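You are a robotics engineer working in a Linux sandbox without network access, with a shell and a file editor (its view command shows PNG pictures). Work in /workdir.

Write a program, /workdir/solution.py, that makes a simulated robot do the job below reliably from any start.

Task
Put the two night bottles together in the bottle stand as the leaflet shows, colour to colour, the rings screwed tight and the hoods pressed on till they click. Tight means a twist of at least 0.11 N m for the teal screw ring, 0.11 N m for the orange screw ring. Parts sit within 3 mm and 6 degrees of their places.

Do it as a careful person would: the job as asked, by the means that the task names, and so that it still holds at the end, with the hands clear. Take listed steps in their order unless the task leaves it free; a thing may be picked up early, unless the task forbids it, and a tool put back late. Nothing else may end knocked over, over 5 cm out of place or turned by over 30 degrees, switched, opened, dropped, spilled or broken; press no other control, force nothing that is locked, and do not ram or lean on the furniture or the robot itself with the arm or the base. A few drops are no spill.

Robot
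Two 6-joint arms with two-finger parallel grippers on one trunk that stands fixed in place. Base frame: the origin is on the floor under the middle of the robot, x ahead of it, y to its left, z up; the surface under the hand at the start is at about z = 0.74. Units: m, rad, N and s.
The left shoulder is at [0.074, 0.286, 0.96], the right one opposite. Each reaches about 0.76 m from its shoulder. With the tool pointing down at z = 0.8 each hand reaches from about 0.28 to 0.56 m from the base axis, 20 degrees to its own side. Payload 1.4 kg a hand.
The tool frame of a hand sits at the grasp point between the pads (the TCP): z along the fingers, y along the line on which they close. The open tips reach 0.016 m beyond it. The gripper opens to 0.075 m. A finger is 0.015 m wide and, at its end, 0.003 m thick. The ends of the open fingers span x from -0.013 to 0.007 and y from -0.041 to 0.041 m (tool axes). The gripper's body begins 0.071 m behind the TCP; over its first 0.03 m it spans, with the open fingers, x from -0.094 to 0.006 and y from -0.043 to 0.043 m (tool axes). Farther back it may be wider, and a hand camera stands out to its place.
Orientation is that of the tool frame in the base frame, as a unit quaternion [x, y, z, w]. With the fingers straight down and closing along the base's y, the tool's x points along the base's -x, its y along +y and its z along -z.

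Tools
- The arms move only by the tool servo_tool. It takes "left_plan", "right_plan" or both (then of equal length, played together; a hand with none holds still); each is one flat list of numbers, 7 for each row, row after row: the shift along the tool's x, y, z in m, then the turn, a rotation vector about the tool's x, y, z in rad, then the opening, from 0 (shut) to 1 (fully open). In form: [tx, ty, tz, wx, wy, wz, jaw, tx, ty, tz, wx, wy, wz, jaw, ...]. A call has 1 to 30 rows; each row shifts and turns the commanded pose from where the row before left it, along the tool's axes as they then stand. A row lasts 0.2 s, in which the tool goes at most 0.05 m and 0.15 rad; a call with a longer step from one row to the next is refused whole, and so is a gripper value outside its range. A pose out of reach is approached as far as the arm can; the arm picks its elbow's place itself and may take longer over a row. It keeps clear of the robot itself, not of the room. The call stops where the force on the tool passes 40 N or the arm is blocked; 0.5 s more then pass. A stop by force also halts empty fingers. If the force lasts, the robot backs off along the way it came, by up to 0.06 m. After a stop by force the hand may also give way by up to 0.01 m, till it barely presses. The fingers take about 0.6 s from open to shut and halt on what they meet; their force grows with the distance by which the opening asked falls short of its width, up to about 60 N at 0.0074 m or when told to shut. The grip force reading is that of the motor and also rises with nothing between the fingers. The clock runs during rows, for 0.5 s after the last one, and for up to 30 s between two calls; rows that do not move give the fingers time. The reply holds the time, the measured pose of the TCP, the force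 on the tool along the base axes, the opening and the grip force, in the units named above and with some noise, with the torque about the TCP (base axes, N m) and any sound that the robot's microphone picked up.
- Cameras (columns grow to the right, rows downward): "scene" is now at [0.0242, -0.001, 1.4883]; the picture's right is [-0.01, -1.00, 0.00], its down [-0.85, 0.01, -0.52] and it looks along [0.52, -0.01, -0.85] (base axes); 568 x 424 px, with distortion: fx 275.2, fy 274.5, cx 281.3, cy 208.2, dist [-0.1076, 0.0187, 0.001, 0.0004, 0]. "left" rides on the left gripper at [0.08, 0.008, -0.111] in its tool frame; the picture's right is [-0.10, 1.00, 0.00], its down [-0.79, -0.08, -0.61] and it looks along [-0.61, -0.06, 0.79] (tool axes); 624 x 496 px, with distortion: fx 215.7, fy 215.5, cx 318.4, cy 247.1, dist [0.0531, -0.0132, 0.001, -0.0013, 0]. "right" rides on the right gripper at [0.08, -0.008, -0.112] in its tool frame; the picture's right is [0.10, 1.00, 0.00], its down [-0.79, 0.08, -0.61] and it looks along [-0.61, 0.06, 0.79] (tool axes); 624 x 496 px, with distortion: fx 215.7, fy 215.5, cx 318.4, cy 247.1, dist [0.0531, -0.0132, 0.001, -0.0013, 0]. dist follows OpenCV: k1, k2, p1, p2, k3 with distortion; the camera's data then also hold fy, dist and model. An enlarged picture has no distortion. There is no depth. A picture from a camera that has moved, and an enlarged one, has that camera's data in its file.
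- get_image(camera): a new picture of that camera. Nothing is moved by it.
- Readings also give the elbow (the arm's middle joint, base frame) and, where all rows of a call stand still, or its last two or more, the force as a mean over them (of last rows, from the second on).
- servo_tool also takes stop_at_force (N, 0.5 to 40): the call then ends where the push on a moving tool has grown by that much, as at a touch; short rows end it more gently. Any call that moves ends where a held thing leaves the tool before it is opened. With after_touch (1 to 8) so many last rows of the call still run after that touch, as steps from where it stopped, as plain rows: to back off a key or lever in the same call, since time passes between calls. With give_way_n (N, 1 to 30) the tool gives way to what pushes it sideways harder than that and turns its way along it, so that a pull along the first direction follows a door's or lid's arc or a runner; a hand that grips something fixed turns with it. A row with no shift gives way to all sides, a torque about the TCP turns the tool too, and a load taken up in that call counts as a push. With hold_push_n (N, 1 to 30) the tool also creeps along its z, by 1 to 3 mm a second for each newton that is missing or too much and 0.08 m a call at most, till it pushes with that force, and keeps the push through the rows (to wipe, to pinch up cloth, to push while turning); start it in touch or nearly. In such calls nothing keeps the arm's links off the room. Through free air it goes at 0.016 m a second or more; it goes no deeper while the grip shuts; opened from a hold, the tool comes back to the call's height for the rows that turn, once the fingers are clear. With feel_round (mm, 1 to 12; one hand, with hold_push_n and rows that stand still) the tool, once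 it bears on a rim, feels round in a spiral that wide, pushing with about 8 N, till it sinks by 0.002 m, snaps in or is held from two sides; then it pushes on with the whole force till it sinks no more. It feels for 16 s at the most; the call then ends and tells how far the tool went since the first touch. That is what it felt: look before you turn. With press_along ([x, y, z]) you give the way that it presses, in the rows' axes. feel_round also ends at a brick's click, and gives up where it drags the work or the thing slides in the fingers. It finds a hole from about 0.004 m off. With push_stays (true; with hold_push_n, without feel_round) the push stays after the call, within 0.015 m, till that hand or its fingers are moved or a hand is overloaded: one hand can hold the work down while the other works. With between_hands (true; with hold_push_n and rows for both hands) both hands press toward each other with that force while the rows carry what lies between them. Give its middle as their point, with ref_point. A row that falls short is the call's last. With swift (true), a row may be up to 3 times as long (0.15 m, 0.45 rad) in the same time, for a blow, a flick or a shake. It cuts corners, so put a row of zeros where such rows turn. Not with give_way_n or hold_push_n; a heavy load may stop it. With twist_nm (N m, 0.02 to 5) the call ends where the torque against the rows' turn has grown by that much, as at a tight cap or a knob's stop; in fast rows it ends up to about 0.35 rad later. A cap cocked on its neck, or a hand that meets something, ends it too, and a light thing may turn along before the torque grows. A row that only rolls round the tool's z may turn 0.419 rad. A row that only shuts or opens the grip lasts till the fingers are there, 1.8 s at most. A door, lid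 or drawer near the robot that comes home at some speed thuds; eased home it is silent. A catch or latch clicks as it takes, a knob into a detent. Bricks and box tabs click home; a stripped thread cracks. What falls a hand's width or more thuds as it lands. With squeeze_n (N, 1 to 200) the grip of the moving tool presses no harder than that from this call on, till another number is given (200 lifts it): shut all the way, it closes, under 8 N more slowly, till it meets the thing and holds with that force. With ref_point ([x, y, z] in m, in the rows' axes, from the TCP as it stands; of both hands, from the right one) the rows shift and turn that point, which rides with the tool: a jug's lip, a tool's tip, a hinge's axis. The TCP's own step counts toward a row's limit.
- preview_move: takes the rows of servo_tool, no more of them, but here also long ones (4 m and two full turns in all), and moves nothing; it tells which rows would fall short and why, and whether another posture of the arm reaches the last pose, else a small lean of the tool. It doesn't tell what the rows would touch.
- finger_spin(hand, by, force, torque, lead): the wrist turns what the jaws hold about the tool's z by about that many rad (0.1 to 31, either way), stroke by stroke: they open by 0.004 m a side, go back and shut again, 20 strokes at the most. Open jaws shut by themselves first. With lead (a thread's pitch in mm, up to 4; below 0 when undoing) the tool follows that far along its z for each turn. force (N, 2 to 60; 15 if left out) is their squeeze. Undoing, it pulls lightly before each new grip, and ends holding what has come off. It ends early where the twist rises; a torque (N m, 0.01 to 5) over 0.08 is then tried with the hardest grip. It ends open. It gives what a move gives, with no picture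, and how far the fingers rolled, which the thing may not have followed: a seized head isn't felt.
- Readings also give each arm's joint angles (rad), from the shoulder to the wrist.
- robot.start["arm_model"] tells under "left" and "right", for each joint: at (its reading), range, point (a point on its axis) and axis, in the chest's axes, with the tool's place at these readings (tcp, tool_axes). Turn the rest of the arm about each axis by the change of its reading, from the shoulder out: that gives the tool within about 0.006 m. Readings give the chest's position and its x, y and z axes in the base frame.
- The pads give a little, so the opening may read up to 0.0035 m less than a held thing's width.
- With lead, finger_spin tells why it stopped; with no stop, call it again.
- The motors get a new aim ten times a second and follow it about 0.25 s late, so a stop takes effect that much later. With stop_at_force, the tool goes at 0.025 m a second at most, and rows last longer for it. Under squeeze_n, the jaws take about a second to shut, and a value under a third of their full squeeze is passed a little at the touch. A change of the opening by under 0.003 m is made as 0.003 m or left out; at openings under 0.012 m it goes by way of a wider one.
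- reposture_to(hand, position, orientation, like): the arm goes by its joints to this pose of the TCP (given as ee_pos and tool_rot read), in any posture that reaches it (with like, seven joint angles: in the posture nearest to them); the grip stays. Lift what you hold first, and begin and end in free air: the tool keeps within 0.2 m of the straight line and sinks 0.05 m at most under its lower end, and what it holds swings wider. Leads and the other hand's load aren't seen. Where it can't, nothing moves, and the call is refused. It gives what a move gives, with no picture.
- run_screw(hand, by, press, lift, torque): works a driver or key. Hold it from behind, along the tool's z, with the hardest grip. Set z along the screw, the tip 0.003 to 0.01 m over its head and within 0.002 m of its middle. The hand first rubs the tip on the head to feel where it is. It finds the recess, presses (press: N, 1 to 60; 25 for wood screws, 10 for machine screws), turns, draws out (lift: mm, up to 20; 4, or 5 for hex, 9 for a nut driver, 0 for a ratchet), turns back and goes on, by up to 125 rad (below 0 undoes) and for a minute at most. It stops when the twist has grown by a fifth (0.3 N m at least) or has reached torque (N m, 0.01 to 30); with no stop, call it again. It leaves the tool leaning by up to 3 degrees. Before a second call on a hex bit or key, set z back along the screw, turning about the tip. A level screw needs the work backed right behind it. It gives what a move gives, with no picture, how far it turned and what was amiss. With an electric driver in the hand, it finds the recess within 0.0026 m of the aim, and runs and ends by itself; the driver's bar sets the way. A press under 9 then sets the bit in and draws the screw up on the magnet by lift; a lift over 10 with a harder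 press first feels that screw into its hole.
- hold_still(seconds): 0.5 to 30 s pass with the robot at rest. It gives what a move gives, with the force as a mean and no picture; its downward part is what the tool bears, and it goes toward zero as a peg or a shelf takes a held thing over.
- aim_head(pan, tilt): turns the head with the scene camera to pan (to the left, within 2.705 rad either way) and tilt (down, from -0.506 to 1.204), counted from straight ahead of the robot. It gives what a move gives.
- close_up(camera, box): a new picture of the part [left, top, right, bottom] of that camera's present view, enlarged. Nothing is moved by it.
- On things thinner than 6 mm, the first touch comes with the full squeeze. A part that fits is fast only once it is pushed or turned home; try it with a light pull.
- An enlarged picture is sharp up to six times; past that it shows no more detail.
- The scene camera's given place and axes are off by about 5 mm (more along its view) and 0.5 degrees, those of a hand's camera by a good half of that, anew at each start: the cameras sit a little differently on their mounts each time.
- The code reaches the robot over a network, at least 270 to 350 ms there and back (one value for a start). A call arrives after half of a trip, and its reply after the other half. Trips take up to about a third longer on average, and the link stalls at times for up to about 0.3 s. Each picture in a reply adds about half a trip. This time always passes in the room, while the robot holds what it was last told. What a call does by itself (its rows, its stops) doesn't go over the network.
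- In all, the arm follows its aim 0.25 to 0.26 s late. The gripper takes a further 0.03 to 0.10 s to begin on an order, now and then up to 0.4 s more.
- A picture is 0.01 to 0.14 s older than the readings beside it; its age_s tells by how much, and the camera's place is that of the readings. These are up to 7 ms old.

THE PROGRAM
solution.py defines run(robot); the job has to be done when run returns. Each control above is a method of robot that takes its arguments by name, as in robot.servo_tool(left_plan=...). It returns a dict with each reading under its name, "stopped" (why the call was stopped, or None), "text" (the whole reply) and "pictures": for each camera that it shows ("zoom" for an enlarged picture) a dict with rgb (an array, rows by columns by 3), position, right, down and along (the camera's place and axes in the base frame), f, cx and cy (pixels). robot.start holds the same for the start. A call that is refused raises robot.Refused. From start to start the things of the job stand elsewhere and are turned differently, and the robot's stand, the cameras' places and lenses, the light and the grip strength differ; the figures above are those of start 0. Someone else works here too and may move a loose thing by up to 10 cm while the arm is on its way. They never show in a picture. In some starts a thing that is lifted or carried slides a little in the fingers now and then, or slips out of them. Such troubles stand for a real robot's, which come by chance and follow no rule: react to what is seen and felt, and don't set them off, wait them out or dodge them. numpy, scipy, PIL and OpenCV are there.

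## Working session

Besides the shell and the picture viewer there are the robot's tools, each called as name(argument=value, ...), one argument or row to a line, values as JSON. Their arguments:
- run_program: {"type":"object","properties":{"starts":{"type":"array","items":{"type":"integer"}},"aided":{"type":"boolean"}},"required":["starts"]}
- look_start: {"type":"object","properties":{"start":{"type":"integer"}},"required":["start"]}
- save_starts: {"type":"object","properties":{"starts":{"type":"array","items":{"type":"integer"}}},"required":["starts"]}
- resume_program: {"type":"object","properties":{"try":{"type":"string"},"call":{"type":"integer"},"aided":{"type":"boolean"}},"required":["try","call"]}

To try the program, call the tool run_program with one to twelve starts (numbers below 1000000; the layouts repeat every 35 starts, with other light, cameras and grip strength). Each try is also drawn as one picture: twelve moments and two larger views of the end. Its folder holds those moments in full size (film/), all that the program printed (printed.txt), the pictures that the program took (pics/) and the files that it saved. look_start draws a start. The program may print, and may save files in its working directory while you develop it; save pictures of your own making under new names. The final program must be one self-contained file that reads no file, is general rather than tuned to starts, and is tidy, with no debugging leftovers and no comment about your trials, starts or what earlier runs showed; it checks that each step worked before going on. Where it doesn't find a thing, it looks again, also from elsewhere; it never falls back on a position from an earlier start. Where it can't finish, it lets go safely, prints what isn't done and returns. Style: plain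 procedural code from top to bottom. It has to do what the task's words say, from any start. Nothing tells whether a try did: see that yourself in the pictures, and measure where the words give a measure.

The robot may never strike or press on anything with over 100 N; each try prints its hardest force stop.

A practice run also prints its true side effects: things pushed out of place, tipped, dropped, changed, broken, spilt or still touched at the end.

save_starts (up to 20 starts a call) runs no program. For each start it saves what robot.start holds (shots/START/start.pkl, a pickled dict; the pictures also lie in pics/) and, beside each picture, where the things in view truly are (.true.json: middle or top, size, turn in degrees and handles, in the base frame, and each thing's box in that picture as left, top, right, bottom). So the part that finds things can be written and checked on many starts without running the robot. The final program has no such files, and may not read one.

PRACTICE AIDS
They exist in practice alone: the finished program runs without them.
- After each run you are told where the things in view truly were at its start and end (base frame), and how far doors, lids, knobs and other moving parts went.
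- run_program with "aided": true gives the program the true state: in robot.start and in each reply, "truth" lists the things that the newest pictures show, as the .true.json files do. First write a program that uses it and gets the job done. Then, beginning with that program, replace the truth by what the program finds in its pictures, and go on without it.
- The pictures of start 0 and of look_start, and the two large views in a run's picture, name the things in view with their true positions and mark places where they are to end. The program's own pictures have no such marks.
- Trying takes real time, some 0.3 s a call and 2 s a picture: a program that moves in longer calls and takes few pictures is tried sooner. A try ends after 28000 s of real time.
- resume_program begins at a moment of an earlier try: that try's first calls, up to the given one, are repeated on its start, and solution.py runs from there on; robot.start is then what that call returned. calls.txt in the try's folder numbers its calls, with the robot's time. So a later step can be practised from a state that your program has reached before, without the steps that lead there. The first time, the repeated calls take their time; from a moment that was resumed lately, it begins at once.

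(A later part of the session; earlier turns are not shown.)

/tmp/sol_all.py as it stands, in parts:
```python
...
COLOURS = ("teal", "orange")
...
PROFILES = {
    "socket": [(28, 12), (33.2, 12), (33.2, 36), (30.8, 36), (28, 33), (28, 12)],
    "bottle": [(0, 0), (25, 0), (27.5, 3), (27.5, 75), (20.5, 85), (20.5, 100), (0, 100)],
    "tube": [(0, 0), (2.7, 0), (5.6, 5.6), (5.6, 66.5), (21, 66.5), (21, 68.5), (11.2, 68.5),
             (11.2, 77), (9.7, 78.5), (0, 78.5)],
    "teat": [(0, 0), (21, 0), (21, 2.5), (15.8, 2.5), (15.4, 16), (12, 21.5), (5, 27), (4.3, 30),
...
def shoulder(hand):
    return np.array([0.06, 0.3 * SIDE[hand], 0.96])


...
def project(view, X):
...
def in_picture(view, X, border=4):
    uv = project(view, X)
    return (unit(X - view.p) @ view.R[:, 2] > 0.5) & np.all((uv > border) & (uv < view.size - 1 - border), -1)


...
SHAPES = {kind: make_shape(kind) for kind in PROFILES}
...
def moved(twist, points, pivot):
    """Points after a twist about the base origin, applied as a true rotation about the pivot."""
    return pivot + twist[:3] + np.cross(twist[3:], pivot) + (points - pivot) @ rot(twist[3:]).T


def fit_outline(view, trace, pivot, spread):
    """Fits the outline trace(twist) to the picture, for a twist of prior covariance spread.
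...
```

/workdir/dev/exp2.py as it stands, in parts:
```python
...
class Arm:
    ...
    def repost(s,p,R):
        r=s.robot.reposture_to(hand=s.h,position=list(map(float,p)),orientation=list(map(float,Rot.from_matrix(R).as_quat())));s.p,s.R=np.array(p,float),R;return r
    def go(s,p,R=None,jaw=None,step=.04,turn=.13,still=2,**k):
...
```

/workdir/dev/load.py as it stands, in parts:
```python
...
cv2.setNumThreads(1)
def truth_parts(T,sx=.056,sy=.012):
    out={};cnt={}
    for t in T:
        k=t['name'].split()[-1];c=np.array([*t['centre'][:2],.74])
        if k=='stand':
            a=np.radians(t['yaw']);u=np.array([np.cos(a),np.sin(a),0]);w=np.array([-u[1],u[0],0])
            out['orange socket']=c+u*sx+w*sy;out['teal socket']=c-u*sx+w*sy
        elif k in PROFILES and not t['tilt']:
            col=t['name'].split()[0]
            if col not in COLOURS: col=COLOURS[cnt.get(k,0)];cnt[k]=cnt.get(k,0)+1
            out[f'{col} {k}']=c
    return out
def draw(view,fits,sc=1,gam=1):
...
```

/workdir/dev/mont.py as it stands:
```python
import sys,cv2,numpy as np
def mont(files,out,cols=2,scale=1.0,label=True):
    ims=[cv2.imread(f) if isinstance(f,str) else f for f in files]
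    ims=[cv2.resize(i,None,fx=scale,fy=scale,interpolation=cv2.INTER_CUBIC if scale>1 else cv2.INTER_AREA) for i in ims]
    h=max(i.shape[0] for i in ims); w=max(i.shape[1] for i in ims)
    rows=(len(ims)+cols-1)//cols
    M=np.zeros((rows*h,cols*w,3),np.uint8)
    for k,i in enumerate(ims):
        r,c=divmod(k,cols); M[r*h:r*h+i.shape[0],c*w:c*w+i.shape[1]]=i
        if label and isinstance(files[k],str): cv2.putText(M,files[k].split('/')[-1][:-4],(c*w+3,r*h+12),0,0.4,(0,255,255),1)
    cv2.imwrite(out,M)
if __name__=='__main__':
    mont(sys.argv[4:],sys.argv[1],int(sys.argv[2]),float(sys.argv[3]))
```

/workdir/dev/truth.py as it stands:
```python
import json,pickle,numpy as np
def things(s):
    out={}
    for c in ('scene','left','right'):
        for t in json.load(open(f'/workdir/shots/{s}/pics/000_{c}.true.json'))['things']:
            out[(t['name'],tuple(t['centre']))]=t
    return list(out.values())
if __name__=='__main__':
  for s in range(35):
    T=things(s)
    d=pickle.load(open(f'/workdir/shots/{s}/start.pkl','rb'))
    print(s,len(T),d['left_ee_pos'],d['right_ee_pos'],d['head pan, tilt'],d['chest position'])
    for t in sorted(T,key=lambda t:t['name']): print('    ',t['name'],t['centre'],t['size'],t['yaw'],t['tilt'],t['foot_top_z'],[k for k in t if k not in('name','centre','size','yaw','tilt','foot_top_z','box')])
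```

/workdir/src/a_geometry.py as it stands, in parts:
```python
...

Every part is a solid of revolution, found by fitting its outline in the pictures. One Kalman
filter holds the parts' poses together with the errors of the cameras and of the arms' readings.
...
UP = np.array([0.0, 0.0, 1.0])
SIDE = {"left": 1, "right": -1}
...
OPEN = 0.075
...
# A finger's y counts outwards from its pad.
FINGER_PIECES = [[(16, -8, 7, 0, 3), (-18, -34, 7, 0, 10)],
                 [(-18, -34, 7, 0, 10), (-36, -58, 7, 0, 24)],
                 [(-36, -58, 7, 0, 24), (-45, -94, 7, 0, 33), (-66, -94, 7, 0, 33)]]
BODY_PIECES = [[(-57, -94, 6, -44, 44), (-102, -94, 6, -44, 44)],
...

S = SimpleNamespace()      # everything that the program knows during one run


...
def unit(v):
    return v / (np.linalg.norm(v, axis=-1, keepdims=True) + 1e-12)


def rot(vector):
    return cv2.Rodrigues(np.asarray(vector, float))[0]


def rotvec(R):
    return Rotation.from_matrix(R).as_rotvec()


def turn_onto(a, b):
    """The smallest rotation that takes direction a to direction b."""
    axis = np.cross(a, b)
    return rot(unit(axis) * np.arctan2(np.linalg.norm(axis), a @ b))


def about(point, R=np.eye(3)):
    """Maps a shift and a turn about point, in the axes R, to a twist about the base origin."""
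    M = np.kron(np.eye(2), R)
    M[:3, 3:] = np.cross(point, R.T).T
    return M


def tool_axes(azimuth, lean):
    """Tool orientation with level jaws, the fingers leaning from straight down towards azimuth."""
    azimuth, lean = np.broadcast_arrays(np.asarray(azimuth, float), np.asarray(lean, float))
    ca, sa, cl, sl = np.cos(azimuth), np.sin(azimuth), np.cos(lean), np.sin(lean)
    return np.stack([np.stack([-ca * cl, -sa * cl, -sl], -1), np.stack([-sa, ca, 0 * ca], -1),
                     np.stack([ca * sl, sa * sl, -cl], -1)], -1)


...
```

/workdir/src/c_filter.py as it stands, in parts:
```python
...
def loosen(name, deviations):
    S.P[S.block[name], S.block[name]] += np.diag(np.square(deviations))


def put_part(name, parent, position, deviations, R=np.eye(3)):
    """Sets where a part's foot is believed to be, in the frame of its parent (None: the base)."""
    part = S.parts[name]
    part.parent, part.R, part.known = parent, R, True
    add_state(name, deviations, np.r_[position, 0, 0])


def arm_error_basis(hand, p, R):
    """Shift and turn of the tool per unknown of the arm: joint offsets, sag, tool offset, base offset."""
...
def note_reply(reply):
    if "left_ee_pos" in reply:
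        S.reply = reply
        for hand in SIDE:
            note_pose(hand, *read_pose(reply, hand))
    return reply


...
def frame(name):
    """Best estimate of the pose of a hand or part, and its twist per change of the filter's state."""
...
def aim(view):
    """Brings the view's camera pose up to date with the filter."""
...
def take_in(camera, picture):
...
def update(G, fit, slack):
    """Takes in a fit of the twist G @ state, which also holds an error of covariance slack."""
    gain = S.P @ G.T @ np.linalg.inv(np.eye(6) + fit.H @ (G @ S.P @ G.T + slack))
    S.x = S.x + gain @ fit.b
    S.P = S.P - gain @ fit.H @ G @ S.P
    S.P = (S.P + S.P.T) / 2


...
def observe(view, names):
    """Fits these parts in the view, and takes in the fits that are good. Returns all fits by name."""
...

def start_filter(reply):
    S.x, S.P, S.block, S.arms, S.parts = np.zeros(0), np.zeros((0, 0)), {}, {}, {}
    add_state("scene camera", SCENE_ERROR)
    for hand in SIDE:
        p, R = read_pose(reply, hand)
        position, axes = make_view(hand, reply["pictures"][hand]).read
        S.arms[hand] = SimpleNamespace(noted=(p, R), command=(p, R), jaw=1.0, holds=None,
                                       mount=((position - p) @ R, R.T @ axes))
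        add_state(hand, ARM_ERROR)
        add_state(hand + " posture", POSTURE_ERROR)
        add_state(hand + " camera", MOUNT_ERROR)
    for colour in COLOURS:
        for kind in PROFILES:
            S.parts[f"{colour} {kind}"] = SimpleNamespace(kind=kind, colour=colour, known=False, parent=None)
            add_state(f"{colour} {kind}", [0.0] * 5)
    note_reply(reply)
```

View /workdir/v/a.png

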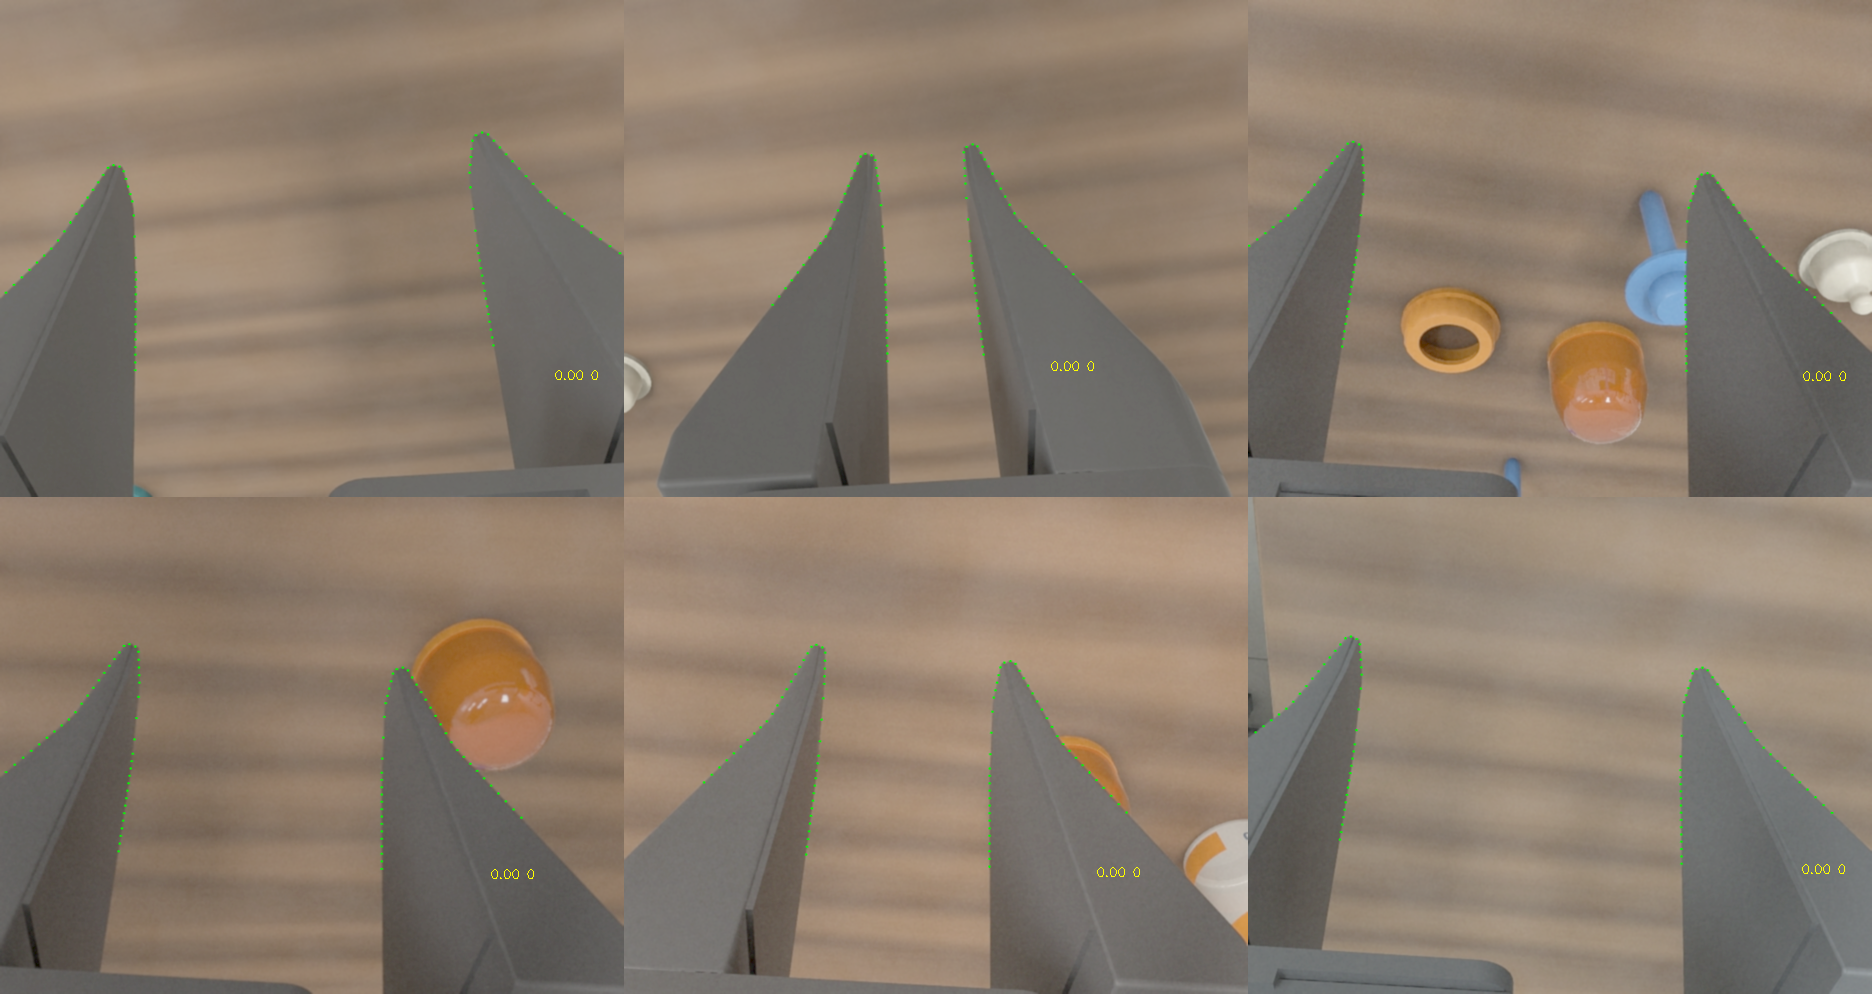

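```bash
cd /workdir; sed -i 's/def truth_parts(T,sx=.056,sy=.012)/def truth_parts(T,sx=.056,sy=.006)/' dev/load.py; python3 - <<'E'
import sys;sys.path.insert(0,'dev')
from load import *
from truth import things
for s in range(35):
    T=truth_parts(things(s))
    d=lambda n,h:np.linalg.norm((T[n]-shoulder(h))[:2]) if n in T else np.nan
    print(s,' | '.join(' '.join('%s %2.0f/%2.0f'%(k[:2],100*d(f'{c} {k}','left'),100*d(f'{c} {k}','right')) for k in PROFILES) for c in COLOURS))
E
```

```text
0 so 40/50 bo 59/50 tu 73/39 te 49/68 ri 32/59 ho 62/80 | so 45/40 bo 73/56 tu 91/63 te 66/43 ri 87/51 ho 81/51
1 so 33/47 bo 37/63 tu 57/76 te 55/81 ri 47/69 ho 43/75 | so 44/50 bo 68/59 tu 75/48 te 57/31 ri 53/42 ho 70/38
2 so 47/64 bo 39/46 tu 50/84 te 51/91 ri 32/63 ho 35/73 | so 52/57 bo 68/49 tu 50/79 te 52/43 ri 42/37 ho 74/43
3 so 47/34 bo 50/59 tu 48/71 te 60/69 ri 35/47 ho 50/81 | so 50/45 bo 81/57 tu 63/33 te 72/43 ri 61/36 ho 71/53
4 so 39/52 bo 60/88 tu 44/78 te 62/95 ri 41/83 ho 24/54 | so 46/62 bo 51/41 tu 59/48 te 66/67 ri 75/56 ho 54/51
5 so 45/39 bo 43/63 tu 69/58 te 46/56 ri 30/70 ho 53/69 | so 52/48 bo 33/45 tu nan/nan te 66/50 ri 79/57 ho 72/47
6 so 50/33 bo 44/69 tu 48/56 te 37/58 ri 49/80 ho 21/61 | so 40/40 bo 63/43 tu 65/33 te 84/54 ri 70/39 ho 78/56
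7 so 39/62 bo 43/81 tu 59/65 te 53/82 ri 29/72 ho 47/89 | so 41/52 bo 62/38 tu nan/nan te 53/50 ri 66/60 ho 53/38
8 so 51/36 bo 52/64 tu 40/64 te 48/85 ri 32/56 ho 49/73 | so 46/45 bo 81/58 tu 58/54 te 75/35 ri 63/27 ho 66/40
9 so 37/44 bo 49/68 tu 49/36 te 51/80 ri 26/67 ho 26/57 | so 45/53 bo 70/59 tu nan/nan te 56/29 ri 60/52 ho 76/55
10 so 42/47 bo 47/67 tu 53/37 te 55/85 ri 26/56 ho 46/74 | so 33/41 bo 65/54 tu 76/57 te 82/66 ri 65/42 ho 72/39
11 so 34/49 bo 34/76 tu 59/72 te 56/43 ri 56/81 ho 48/86 | so 42/57 bo 68/56 tu nan/nan te 73/50 ri 51/33 ho 82/53
12 so 41/44 bo 55/68 tu 53/74 te 39/56 ri 70/91 ho 27/62 | so 50/52 bo 79/44 tu 63/43 te 66/52 ri 85/61 ho 52/38
13 so 58/43 bo 40/50 tu 72/57 te 40/62 ri 38/74 ho 54/81 | so 51/33 bo 77/53 tu 54/51 te 47/45 ri 89/54 ho 68/44
14 so 34/43 bo 55/65 tu 28/62 te 45/70 ri 29/59 ho 58/79 | so 45/44 bo 68/46 tu 82/45 te 62/34 ri 91/65 ho 77/55
15 so 48/64 bo 32/71 tu 50/78 te 38/67 ri 39/48 ho 66/95 | so 52/57 bo 68/60 tu 38/58 te 64/37 ri 49/42 ho 73/55
16 so 50/46 bo 66/75 tu 52/72 te 51/60 ri 41/52 ho 57/85 | so 60/54 bo 76/56 tu 81/51 te 68/44 ri 80/50 ho 64/34
17 so 51/61 bo 55/75 tu 46/46 te 34/54 ri 36/75 ho 50/81 | so 56/55 bo 74/60 tu 71/41 te 52/40 ri 67/49 ho 78/51
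18 so 45/49 bo 56/69 tu 55/32 te 47/66 ri 33/67 ho 51/78 | so 43/38 bo 68/53 tu 82/60 te 74/41 ri 73/49 ho 62/43
19 so 49/43 bo 49/81 tu 54/33 te 37/74 ri 26/66 ho 46/69 | so 40/49 bo 70/60 tu nan/nan te 59/52 ri 70/39 ho 62/41
20 so 38/60 bo 54/78 tu 41/51 te 34/78 ri 61/98 ho 42/74 | so 28/54 bo 54/48 tu 34/68 te 40/38 ri 66/59 ho 74/51
21 so 36/42 bo 32/54 tu 33/73 te 46/71 ri 41/83 ho 55/79 | so 45/34 bo 63/46 tu 53/67 te 58/55 ri 60/26 ho 81/55
22 so 47/54 bo 50/86 tu 62/74 te 36/60 ri 37/72 ho 53/75 | so 37/47 bo 62/39 tu nan/nan te 55/66 ri 56/47 ho 73/46
23 so 44/57 bo 24/65 tu 52/65 te 40/44 ri 47/82 ho 47/73 | so 50/50 bo 58/45 tu 39/68 te 65/44 ri 53/33 ho 68/29
24 so 50/50 bo 30/64 tu 78/56 te 37/49 ri 45/74 ho 55/77 | so 57/44 bo 67/44 tu 68/28 te 45/34 ri 62/25 ho 76/43
25 so 32/46 bo 45/72 tu 54/84 te 29/71 ri 40/85 ho 56/93 | so 32/57 bo 46/28 tu 46/42 te 56/44 ri 66/40 ho 74/62
26 so 47/64 bo 45/44 tu 61/83 te 36/79 ri 33/54 ho 44/74 | so 52/57 bo 69/38 tu nan/nan te 55/36 ri 75/59 ho 60/52
27 so 53/42 bo 55/67 tu 39/62 te 46/54 ri 39/69 ho 52/80 | so 47/32 bo 63/35 tu 56/53 te 69/59 ri 78/55 ho 75/42
28 so 30/42 bo 48/70 tu 52/65 te 53/41 ri 36/71 ho 50/81 | so 34/52 bo 71/34 tu nan/nan te 77/51 ri 62/32 ho 63/51
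29 so 41/44 bo 42/81 tu 41/70 te 23/57 ri 45/65 ho 34/53 | so 49/53 bo 83/56 tu 60/47 te 57/40 ri 62/31 ho 71/48
30 so 51/57 bo 58/69 tu 37/55 te 51/41 ri 29/54 ho 52/78 | so 57/51 bo 66/47 tu 58/31 te 76/57 ri 64/32 ho 80/51
31 so 43/61 bo 53/75 tu 43/40 te 40/82 ri 48/79 ho 21/63 | so 47/53 bo 65/62 tu 58/48 te 50/35 ri 59/33 ho 68/51
32 so 41/65 bo 51/83 tu 39/83 te 37/70 ri 29/69 ho 52/92 | so 45/56 bo 37/43 tu 33/55 te 58/54 ri 70/42 ho 50/32
33 so 39/47 bo 58/65 tu 34/56 te 58/77 ri 52/82 ho 45/66 | so 48/55 bo 65/46 tu 81/48 te 69/39 ri 76/41 ho 56/26
34 so 42/56 bo 59/92 tu 32/60 te 33/73 ri 39/67 ho 48/72 | so 48/49 bo 62/49 tu nan/nan te 38/41 ri 73/43 ho 81/67
```

```bash
cd /workdir; python3 - <<'E'
import re
a=open('src/a_geometry.py').read()
a=a.replace('''FINGER_PIECES = [[(16, -8, 7, 0, 3), (-18, -34, 7, 0, 10)],
                 [(-18, -34, 7, 0, 10), (-36, -58, 7, 0, 24)],
                 [(-36, -58, 7, 0, 24), (-45, -94, 7, 0, 33), (-66, -94, 7, 0, 33)]]''','''FINGER_PIECES = [[(16, -5, 6.5, 0, 2.7), (-12, -30, 6.5, 0, 7.7)],
                 [(-12, -30, 6.5, 0, 7.7), (-36, -58, 7, 0, 18)],
                 [(-36, -58, 7, 0, 18), (-45, -94, 7, 0, 25), (-66, -94, 7, 0, 28)]]''')
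a=a.replace('''
S = SimpleNamespace()''','''# A finger's outline as the hand's camera sees it.
FINGER_OUTLINE = np.array([(-29.8, 0.8, -12.3), (-14.4, -0.1, 4.8), (-4.6, 0, 15.6), (5.5, 0, 15.5),
                           (6.1, 2.7, 16.1), (6.3, 7.6, -11.9), (6.6, 15.4, -31.4)]) / 1000

S = SimpleNamespace()''')
open('src/a_geometry.py','w').write(a)
c=open('src/c_filter.py').read()
c=c.replace('''def start_filter(reply):''','''def observe_fingers(view):
    """Finds the empty fingers in their hand's picture, which tells how the camera sits on its mount."""
    hand = view.camera
    p, R, G = frame(hand)
    pieces = list(zip(FINGER_OUTLINE, FINGER_OUTLINE[1:], (12, 6, 6, 3, 14, 12)))
    points = np.vstack([np.linspace(a, b, 2 * count + 1)[1::2] for a, b, count in pieces])
    tangents = np.vstack([[unit(b - a)] * count for a, b, count in pieces])
    points += [0, S.reply[hand + "_opening"] / 2, 0]
    points, tangents = (np.vstack([v, v * [1, -1, 1]]) @ R.T for v in (points, tangents))
    seen = in_picture(aim(view), p + points)
    slack = about(p) @ np.diag(np.square([0.0002] * 3 + [0.003] * 3)) @ about(p).T
    G = G - view.G
    fit = fit_outline(view, lambda twist: (moved(twist, p + points[seen], p), tangents[seen]), p, G @ S.P @ G.T + slack)
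    if fit is not None and fit.quality > 0.5:
        update(G, fit, slack)
    return fit


def start_filter(reply):''')
open('src/c_filter.py','w').write(c)
E
cat > src/d_motion.py <<'E'
# ---------------------------------------------------------------- moving and looking

def call(tool, **arguments):
    return note_reply(getattr(S.robot, tool)(**arguments))


def reading_for(hand, p, R):
    """The pose that a hand must read for its tool to be truly at p, R."""
    now, turned, _ = frame(hand)
    keep = np.exp(-(np.linalg.norm(p - now) + 0.1 * np.linalg.norm(rotvec(R @ turned.T))) / 0.15)
    read = p, R
    for _ in range(2):
        error = arm_error_basis(hand, *read) @ S.x[S.block[hand]] + keep * S.x[S.block[hand + " posture"]]
        read = p - error[:3], rot(-error[3:]) @ R
    return read


def play(hand, poses, step=0.04, turn=0.13, rest=2, **options):
    """Leads the commanded pose through these poses, then rests. Returns the last reply."""
    arm = S.arms[hand]
    rows, (p, R) = [], arm.command
    for goal, axes in poses:
        swing = rotvec(R.T @ axes)
        count = int(max(1, np.ceil(np.linalg.norm(goal - p) / step), np.ceil(np.linalg.norm(swing) / turn)))
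        rows += [[*((goal - p) @ R @ rot(swing * i / count) / count), *(swing / count), arm.jaw] for i in range(count)]
        p, R = goal, axes
    rows += [[0.0] * 6 + [arm.jaw]] * rest
    for first in range(0, len(rows), 30):
        reply = call("servo_tool", **{hand + "_plan": np.ravel(rows[first:first + 30]).tolist()}, **options)
        if reply["stopped"]:
            p, R = arm.read
            break
    arm.command = p, R
    return reply


def go(hand, p, R, **options):
    return play(hand, [reading_for(hand, p, R)], **options)


def nudge(hand, shift=np.zeros(3), turn=np.eye(3), **options):
    p, R = S.arms[hand].command
    return play(hand, [(p + shift, turn @ R)], **options)


def set_jaws(hand, width, rest=2, **options):
    S.arms[hand].jaw = float(np.clip(width / OPEN, 0, 1))
    return play(hand, [], rest=rest, **options)


def settle(hand, p, R, tolerance=0.0007):
    """Corrects the command until the tool is at p, R."""
    for _ in range(4):
        now, turned, _ = frame(hand)
        print("   settle", np.round((p - now) * 1000, 1), np.round(np.degrees(rotvec(R @ turned.T)), 1),
              "lag", np.round((S.arms[hand].command[0] - S.arms[hand].read[0]) * 1000, 1))
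        if np.linalg.norm(p - now) < tolerance and np.linalg.norm(rotvec(R @ turned.T)) < 0.015:
            return True
        nudge(hand, 0.8 * (p - now), rot(0.8 * rotvec(R @ turned.T)), rest=3)
    return False


def whole_view(camera):
    S.whole[camera] = take_in(camera, S.robot.get_image(camera=camera)["pictures"][camera])
    return S.whole[camera]


def enlarged_view(camera, point, radius):
    """An enlarged picture of what lies within radius of the point."""
    whole = aim(S.whole[camera])
    half = radius * whole.f[1] / max((point - whole.p) @ whole.R[:, 2], 0.03)
    half = np.clip(half, whole.size[1] / 12, whole.size[1] / 2 - 1) * whole.size / whole.size[1]
    middle = np.clip(project(whole, point), half, whole.size - half)
    box = [int(v) for v in (*(middle - half), *(middle + half))]
    return take_in(camera, S.robot.close_up(camera=camera, box=box)["pictures"]["zoom"])
E
cat > dev/harness.py <<'E'
"""development harness: logs calls, saves overlays, checkpoints"""
import sys;sys.path.insert(0,'/workdir/dev')
import load
from load import *
G=load.__dict__
class Log:
    def __init__(s,robot,n=0): s.r=robot;s.start=robot.start;s.Refused=robot.Refused;s.n=n;s.verbose=False;s.truth=robot.start.get('truth');s.f=open('texts.txt','w')
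    def __getattr__(s,name):
        def f(**k):
            s.n+=1
            r=getattr(s.r,name)(**k)
            if 'truth' in r: s.truth=r['truth']
            s.f.write(f"#{s.n} {name} { {a:(b if not a.endswith('_plan') else (len(b)//7,np.round(np.reshape(b,(-1,7))[:,:6].sum(0),4).tolist(),b[-1])) for a,b in k.items()} }\n{r['text']}\n\n");s.f.flush()
            if r.get('stopped'): print(f'#{s.n} STOP',r['stopped'])
            return r
        return f
def checkpoint(tag=''):
    d={k:v for k,v in S.__dict__.items() if k not in('robot','whole')}
    d['reply']={k:v for k,v in d['reply'].items() if k!='pictures'}
    d['whole']={c:SimpleNamespace(**{k:x for k,x in v.__dict__.items() if k not in('rgb','gx','gy')}) for c,v in S.whole.items()}
    pickle.dump(d,open(f'state_{S.robot.n}.pkl','wb'));print('CHECKPOINT',tag,S.robot.n,'t',S.reply['time_s'])
def restore(robot,run,n):
    S.__dict__.update(pickle.load(open(f'/workdir/runs/{run}/state_{n}.pkl','rb')));S.robot=Log(robot,n)
def show(view,fits,tag=''):
    cv2.imwrite(f'o{S.robot.n:03d}{tag}.jpg',draw(view,fits))
def brief(h,tag=''):
    r=S.reply;a=S.arms[h];p,R,_=frame(h)
    extra=[l for l in r['text'].split('\n') if not l.startswith(('left_','right_','time_s','chest','head'))]
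    print(f'#{S.robot.n}',tag,'p',np.round(p*1000,1),'lag',np.round((a.command[0]-a.read[0])*1000,1),'F',r.get(h+'_mean force',r[h+'_ft_force']),'T',r[h+'_ft_torque'],'o',r[h+'_opening'],r[h+'_gripper_force'],' '.join(extra)[:400])
def tr(word):
    print('   truth',[(t['name'],t['centre'],t['yaw'],t['tilt']) for t in S.robot.truth if any(w in t['name'] for w in word.split(','))])
E
cat > dev/ph1.py <<'E'
from harness import *
def look(h,names=None,zoom=None,r=.06):
    v=whole_view(h);f=observe(v,names or [n for n in S.parts]);show(v,f)
    if zoom is not None:
        v=enlarged_view(h,zoom,r);f=observe(v,names or [n for n in S.parts]);show(v,f)
    return f
def park(h):
    call('reposture_to',hand=h,position=[.25,.5*SIDE[h],1.],orientation=[0,1,0,0]);S.arms[h].command=(np.array([.25,.5*SIDE[h],1.]),tool_axes(0,0))
def begin(robot):
    S.robot=Log(robot);S.whole={};start_filter(robot.start)
    for h in SIDE: park(h)
    v=whole_view('scene')
    for n,c in truth_parts(S.robot.truth).items(): put_part(n,None,c,[.002]*2+[.0002,.002,.002])
    observe(v,list(S.parts))
    for n in S.parts:
        if S.parts[n].known and n.split()[1] in('socket','ring','tube'):
            v=enlarged_view('scene',frame(n)[0]+UP*.03,.08);show(v,observe(v,list(S.parts)))
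    for h in SIDE:
        whole_view(h);v=take_in(h,S.robot.close_up(camera=h,box=[230,170,430,330])['pictures']['zoom']);f=observe_fingers(v);print(h,f.quality,S.x[S.block[h+' camera']])
def reparent(n,parent,dev):
    p,R,G=frame(n);pp,Rp,Gp=frame(parent)
    put_part(n,parent,(p-pp)@Rp,dev,Rp.T@R)
def az_of(h,p): d=p-shoulder(h);return np.arctan2(d[1],d[0])
def pick(h,n,tip,width,squeeze,H=.93,da=0):
    c=frame(n)[0];R=tool_axes(az_of(h,c)+da,0)
    p=frame(h)[0];S.arms[h].jaw=min(1,width/OPEN)
    play(h,[reading_for(h,np.r_[p[:2],max(H,p[2])],frame(h)[1]),reading_for(h,np.r_[c[:2],H],R)],rest=4);brief(h,'hover')
    look(h)
    top=SHAPES[S.parts[n].kind].height
    c=frame(n)[0];go(h,c+UP*(top+.016+.012),R,step=.02,rest=4);brief(h,'above')
    look(h,zoom=c+UP*top/2)
    c=frame(n)[0];settle(h,c+UP*(top+.028),R)
    go(h,c+UP*(tip+.016),R,step=.008,rest=3);brief(h,'down')
    settle(h,c+UP*(tip+.016),R)
    f=look(h,[n],zoom=c+UP*top/2);tr(n.split()[1]);checkpoint('before grip')
    set_jaws(h,0,rest=6,squeeze_n=squeeze);brief(h,'shut')
    reparent(n,h,[.002,.002,.001,.03,.03])
    nudge(h,UP*.03,step=.01,rest=3);brief(h,'lifted')
    f=look(h,[n],zoom=frame(n)[0]+UP*top/2);print('in hand',S.x[S.block[n]],[(x.quality,x.surprise) for x in f.values()]);tr(n.split()[1]);print('   est',frame(n)[0]+frame(n)[1][:,2]*top/2)
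def pose_for(h,n,foot,az):
    p,R,_=frame(h);pn,Rn,_=frame(n)
    Rt=tool_axes(az,0);axis=Rt@(R.T@Rn[:,2]);Rt=turn_onto(axis,UP)@Rt
    return foot-Rt@((pn-p)@R),Rt
def place(h,n,base,height,gap,H=.95,da=0):
    c=frame(base)[0];az=az_of(h,c)+da
    p=frame(h)[0];g,R=pose_for(h,n,c+UP*(height+gap+.015),az);H=max(H,g[2])
    play(h,[reading_for(h,np.r_[p[:2],H],frame(h)[1]),reading_for(h,np.r_[g[:2],H],R)],rest=4);brief(h,'hover')
    look(h)
    g,R=pose_for(h,n,frame(base)[0]+UP*(height+gap),az);go(h,g,R,step=.015,rest=4)
    loosen(n,[.0005]*3+[.01]*2)
    f=look(h,zoom=frame(n)[0]+UP*.01,r=.07);print('in hand',S.x[S.block[n]],{k:(round(x.quality,2),round(x.surprise)) for k,x in f.items()})
    g,R=pose_for(h,n,frame(base)[0]+UP*(height+gap),az);settle(h,g,R);brief(h,'aligned');checkpoint('aligned '+n)
    print('   est',frame(n)[0]+frame(n)[1][:,2]*SHAPES[S.parts[n].kind].height/2,'base',frame(base)[0]);whole_view('scene');tr(n.split()[1])
def lower(h,d,step=.006):
    for i in range(int(round(d/step))):
        nudge(h,-UP*step,step=.002,rest=2);brief(h,'lower')
def release(h,n,width):
    set_jaws(h,width,rest=3);brief(h,'open');reparent(n,None,[.002,.002,.002,.03,.03])
    f=look(h,[n],zoom=frame(n)[0]+UP*.03)
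    nudge(h,UP*.06,step=.01);look(h);tr(n.split()[1]);print('   est',frame(n)[0]+frame(n)[1][:,2]*SHAPES[S.parts[n].kind].height/2);checkpoint('released '+n)
def run(robot):
    begin(robot);h='left'
    pick(h,'teal bottle',.055,.075,15)
    place(h,'teal bottle','teal socket',.012,.030)
    lower(h,.036)
    release(h,'teal bottle',.075)
E
cat > solution.py <<'E'
import sys; sys.path.insert(0,'/workdir/dev')
from ph1 import run
E
python3 -c "import sys;sys.path.insert(0,'dev');import ph1"
```

```text
(no output)
```

run_program(
  starts=[29],
  aided=true,
)

```text
start 29: the program ran to its end; ended at 65 s after 51 calls; force stops 0; side effects: none; picture: runs/008_start29/film.png
truly, at the start (base frame, m): bottle stand middle [0.416, 0.028, 0.758], turned 7.0 degrees; teal wide bottle middle [0.471, 0.397, 0.79], turned 165.0 degrees; vent tube middle [0.472, 0.271, 0.779], turned 20.0 degrees; wide teat middle [0.28, 0.227, 0.759], turned -162.0 degrees; orange wide bottle middle [0.623, -0.308, 0.79], turned -18.0 degrees; vent tube middle [0.493, -0.122, 0.779], turned 110.0 degrees; wide teat middle [0.422, -0.137, 0.759], turned 160.0 degrees; teal screw ring middle [0.492, 0.181, 0.748], turned -64.0 degrees; teal bottle hood middle [0.356, 0.14, 0.767], turned -85.0 degrees; orange screw ring middle [0.367, -0.235, 0.748], turned 2.0 degrees; orange bottle hood middle [0.534, -0.228, 0.767], turned -108.0 degrees; tube holder middle [0.57, 0.05, 0.777], turned -90.0 degrees; leaflet middle [0.729, 0.043, 0.873], turned -87.0 degrees
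truly, at the end (base frame, m): bottle stand middle [0.416, 0.028, 0.758], turned 7.0 degrees; teal wide bottle middle [0.533, 0.316, 0.79], turned 150.0 degrees; vent tube middle [0.472, 0.271, 0.779], turned 20.0 degrees; wide teat middle [0.28, 0.227, 0.759], turned -162.0 degrees; orange wide bottle middle [0.623, -0.308, 0.79], turned -18.0 degrees; vent tube middle [0.493, -0.122, 0.779], turned 110.0 degrees; wide teat middle [0.422, -0.137, 0.759], turned 160.0 degrees; teal screw ring middle [0.492, 0.181, 0.748], turned -64.0 degrees; teal bottle hood middle [0.356, 0.14, 0.767], turned -85.0 degrees; orange screw ring middle [0.367, -0.235, 0.748], turned 2.0 degrees; orange bottle hood middle [0.534, -0.228, 0.767], turned -108.0 degrees; tube holder middle [0.57, 0.05, 0.777], turned -90.0 degrees; leaflet middle [0.729, 0.043, 0.873], turned -87.0 degrees
ttle [-176.1 -286.7    9.1] [  0.6   0.9 -40.9] lag [-406.1 -811.7   26.8]
   settle [-174.2 -286.5    9.8] [  0.4   0.4 -40.4] lag [ -545.1 -1040.9    34.8]
#39 aligned p [538.1 315.  842.9] lag [ -687.7 -1271.6    41.5] F [-3.4, -1.1, 0.6] T [-0.01, -0.02, 0.06] o 0.0534 9.4 left hand out of reach, approached as far as the arm can: row 1 (row 1: joint 4 at its end (1 is at the shoulder); short by 0.037 m and 0.07 rad) left joints allow a turn about the tool's z of: [1.92, -2.094]
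CHECKPOINT aligned teal bottle 39 t 46.7
   est [0.5383 0.3148 0.8234] base [0.3603 0.0271 0.74  ]
   truth [('bottle stand', [0.416, 0.028, 0.758], 7.0, 0), ('teal wide bottle', [0.54, 0.316, 0.823], 150.0, 1), ('orange wide bottle', [0.623, -0.308, 0.79], -18.0, 0), ('teal bottle hood', [0.356, 0.14, 0.767], -85.0, 0), ('orange bottle hood', [0.534, -0.228, 0.767], -108.0, 0)]
#41 lower p [534.7 314.5 831.6] lag [ -684.3 -1271.1    46.8] F [4.79, 0.17, -1.73] T [-0.03, 0.06, 0.03] o 0.0534 9.7 left joints allow a turn about the tool's z of: [1.92, -2.094]
#42 lower p [534.9 314.6 826.7] lag [ -684.5 -1271.2    45.7] F [6.99, 0.31, -0.69] T [-0.03, 0.08, 0.07] o 0.0534 10.0 left joints allow a turn about the tool's z of: [1.92, -2.094]
#43 lower p [535.3 315.4 820.9] lag [ -684.8 -1272.     45.5] F [5.59, -0.33, -0.95] T [-0.04, 0.04, 0.03] o 0.0534 10.2 left joints allow a turn about the tool's z of: [1.92, -2.094]
#44 lower p [534.3 315.3 814.3] lag [ -683.8 -1271.9    46.1] F [6.87, 0.33, -1.28] T [0.01, 0.01, 0.06] o 0.0534 10.1 left joints allow a turn about the tool's z of: [1.92, -2.094]
#45 lower p [533.4 315.4 810.4] lag [ -682.9 -1272.     44. ] F [-1.27, -0.23, -0.07] T [-0.06, 0.05, 0.07] o 0.0534 9.8 left joints allow a turn about the tool's z of: [1.92, -2.094]
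#46 lower p [534.1 315.4 809.2] lag [ -683.6 -1272.     39.2] F [6.61, 0.09, 7.43] T [0.03, 0.02, 0.02] o 0.0534 9.6 left joints allow a turn about the tool's z of: [1.92, -2.094]
#47 open p [534.1 314.8 810.2] lag [ -683.6 -1271.4    38.2] F [-0.57, -0.11, -0.2] T [-0.01, 0.0, 0.01] o 0.0751 0.0 left joints allow a turn about the tool's z of: [1.92, -2.094]
   truth [('bottle stand', [0.416, 0.028, 0.758], 7.0, 0), ('teal wide bottle', [0.533, 0.316, 0.79], 150.0, 0), ('orange wide bottle', [0.623, -0.308, 0.79], -18.0, 0), ('teal bottle hood', [0.356, 0.14, 0.767], -85.0, 0), ('orange bottle hood', [0.534, -0.228, 0.767], -108.0, 0)]
   est [0.5331 0.3142 0.7911]
CHECKPOINT released teal bottle 51 t 64.8
```

```bash
cd /workdir/runs/008_start29; head -c 4200 printed.txt; python3 ../../dev/mont.py ../../v/a.png 3 1 $(ls o0*.jpg | sed -n 10,18p)
```

```text
left 0.9797979797979798 [ 0.0024 -0.0018 -0.0005  0.0012  0.0012  0.0011]
right 0.9489795918367347 [ 0.0023 -0.0001  0.002   0.0008  0.0002 -0.0013]
#14 hover p [471.6 394.9 931.5] lag [-0.4  0.3 -1.5] F [-5.92, -1.54, -1.66] T [0.01, -0.09, -0.03] o 0.0751 0.1 left joints allow a turn about the tool's z of: [2.094, -2.094]
#16 above p [469.8 396.1 869.5] lag [ 1.3 -1.  -1.5] F [-3.14, -0.84, 0.54] T [0.1, -0.05, 0.03] o 0.0751 0.0 left joints allow a turn about the tool's z of: [2.094, -2.094]
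   settle [ 1.9  0.4 -1.4] [-0.9  0.2  0.3] lag [ 1.3 -1.1 -1.4]
   settle [-1.3  0.3 -0.1] [-0.4  0.3  0.2] lag [-0.4 -0.9 -1.1]
   settle [0.1 0.  0.8] [-0.3  0.   0. ] lag [-0.  -0.9 -0.3]
   settle [-0.1 -0.1 -0.2] [ 0.3  0.1 -0.2] lag [-0.2 -0.9 -0.7]
#22 down p [470.6 394.8 812.3] lag [ 0.6  0.5 -1.3] F [-0.96, -0.28, 1.62] T [-0.04, 0.03, -0.04] o 0.0751 0.1 left joints allow a turn about the tool's z of: [2.094, -2.094]
   settle [ 0.6  0.5 -1.3] [ 0.2 -0.1  0. ] lag [ 0.6  0.5 -1.3]
   settle [ 0.6  0.9 -0.2] [ 0.2 -0.2  0. ] lag [ 1.1  1.3 -1.2]
   settle [-0.3  0.1  0.4] [0.2 0.1 0. ] lag [ 0.7  1.2 -0.7]
   truth [('bottle stand', [0.416, 0.028, 0.758], 7.0, 0), ('teal wide bottle', [0.471, 0.397, 0.79], 165.0, 0), ('orange wide bottle', [0.623, -0.308, 0.79], -18.0, 0), ('teal bottle hood', [0.356, 0.14, 0.767], -85.0, 0), ('orange bottle hood', [0.534, -0.228, 0.767], -108.0, 0)]
CHECKPOINT before grip 26 t 28.0
#27 shut p [471.8 395.8 808.7] lag [ 0.4  1.4 -0.9] F [0.31, 0.03, 1.17] T [-0.09, -0.02, -0.02] o 0.0534 9.6 left joints allow a turn about the tool's z of: [2.094, -2.094]
#28 lifted p [472.2 395.5 833.7] lag [-0.   1.7  4.3] F [0.49, 0.53, -2.58] T [-0.04, -0.04, -0.01] o 0.0534 9.3 left joints allow a turn about the tool's z of: [2.094, -2.094]
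in hand [ 0.0006  0.0001  0.0689 -0.0013 -0.002 ] [(np.float64(0.6137931034482759), np.float64(1.0496497643620846))]
   truth [('bottle stand', [0.416, 0.028, 0.758], 7.0, 0), ('teal wide bottle', [0.472, 0.398, 0.814], 165.0, 0), ('orange wide bottle', [0.623, -0.308, 0.79], -18.0, 0), ('teal bottle hood', [0.356, 0.14, 0.767], -85.0, 0), ('orange bottle hood', [0.534, -0.228, 0.767], -108.0, 0)]
   est [0.472  0.3955 0.8153]
#31 hover p [476.5 396.3 934.9] lag [-115.  -369.4   14.6] F [0.9, 0.7, -0.4] T [0.01, -0.06, -0.01] o 0.0534 9.7 left hand out of reach, approached as far as the arm can: row 3 (row 3: joint 4 at its end (1 is at the shoulder); short by 0.012 m and 0.0 rad) left joints allow a turn about the tool's z of: [2.094, -2.094]
in hand [ 0.0005  0.0002  0.0695 -0.0008 -0.0018] {'teal bottle': (np.float64(0.61), 2)}
   settle [-109.5 -368.3   11.3] [  0.1   0.3 -55.5] lag [-109.3 -367.8   10.3]
   settle [-178.4 -288.1   11.5] [  0.7   1.4 -41.4] lag [-265.7 -582.6   20. ]
   settle [-176.1 -286.7    9.1] [  0.6   0.9 -40.9] lag [-406.1 -811.7   26.8]
   settle [-174.2 -286.5    9.8] [  0.4   0.4 -40.4] lag [ -545.1 -1040.9    34.8]
#39 aligned p [538.1 315.  842.9] lag [ -687.7 -1271.6    41.5] F [-3.4, -1.1, 0.6] T [-0.01, -0.02, 0.06] o 0.0534 9.4 left hand out of reach, approached as far as the arm can: row 1 (row 1: joint 4 at its end (1 is at the shoulder); short by 0.037 m and 0.07 rad) left joints allow a turn about the tool's z of: [1.92, -2.094]
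CHECKPOINT aligned teal bottle 39 t 46.7
   est [0.5383 0.3148 0.8234] base [0.3603 0.0271 0.74  ]
   truth [('bottle stand', [0.416, 0.028, 0.758], 7.0, 0), ('teal wide bottle', [0.54, 0.316, 0.823], 150.0, 1), ('orange wide bottle', [0.623, -0.308, 0.79], -18.0, 0), ('teal bottle hood', [0.356, 0.14, 0.767], -85.0, 0), ('orange bottle hood', [0.534, -0.228, 0.767], -108.0, 0)]
#41 lower p [534.7 314.5 831.6] lag [ -684.3 -1271.1    46.8] F [4.79, 0.17, -1.73] T [-0.03, 0.06, 0.03] o 0.0534 9.7 left joints allow a turn about the tool's z of: [1.92, -2.094]
#42 lower p [534.9 314.6 826.7] lag [ -684.5 -1271.2    45.7] F [6.99, 0.31, -0.69] T [-0.03, 0.08, 0.07] o 0.0534 10.0 left joints allow a turn about the tool's z of: [1.92, -2.094]
#43 lower p [535.3 315.4 820.9] lag [ -684.8 -1272.     45.5] F [5.59, -0.33, -0.95] T [-0.04, 0.04, 0.03] o 0.0534 10.2 left joints allow a turn about the tool's z of
```

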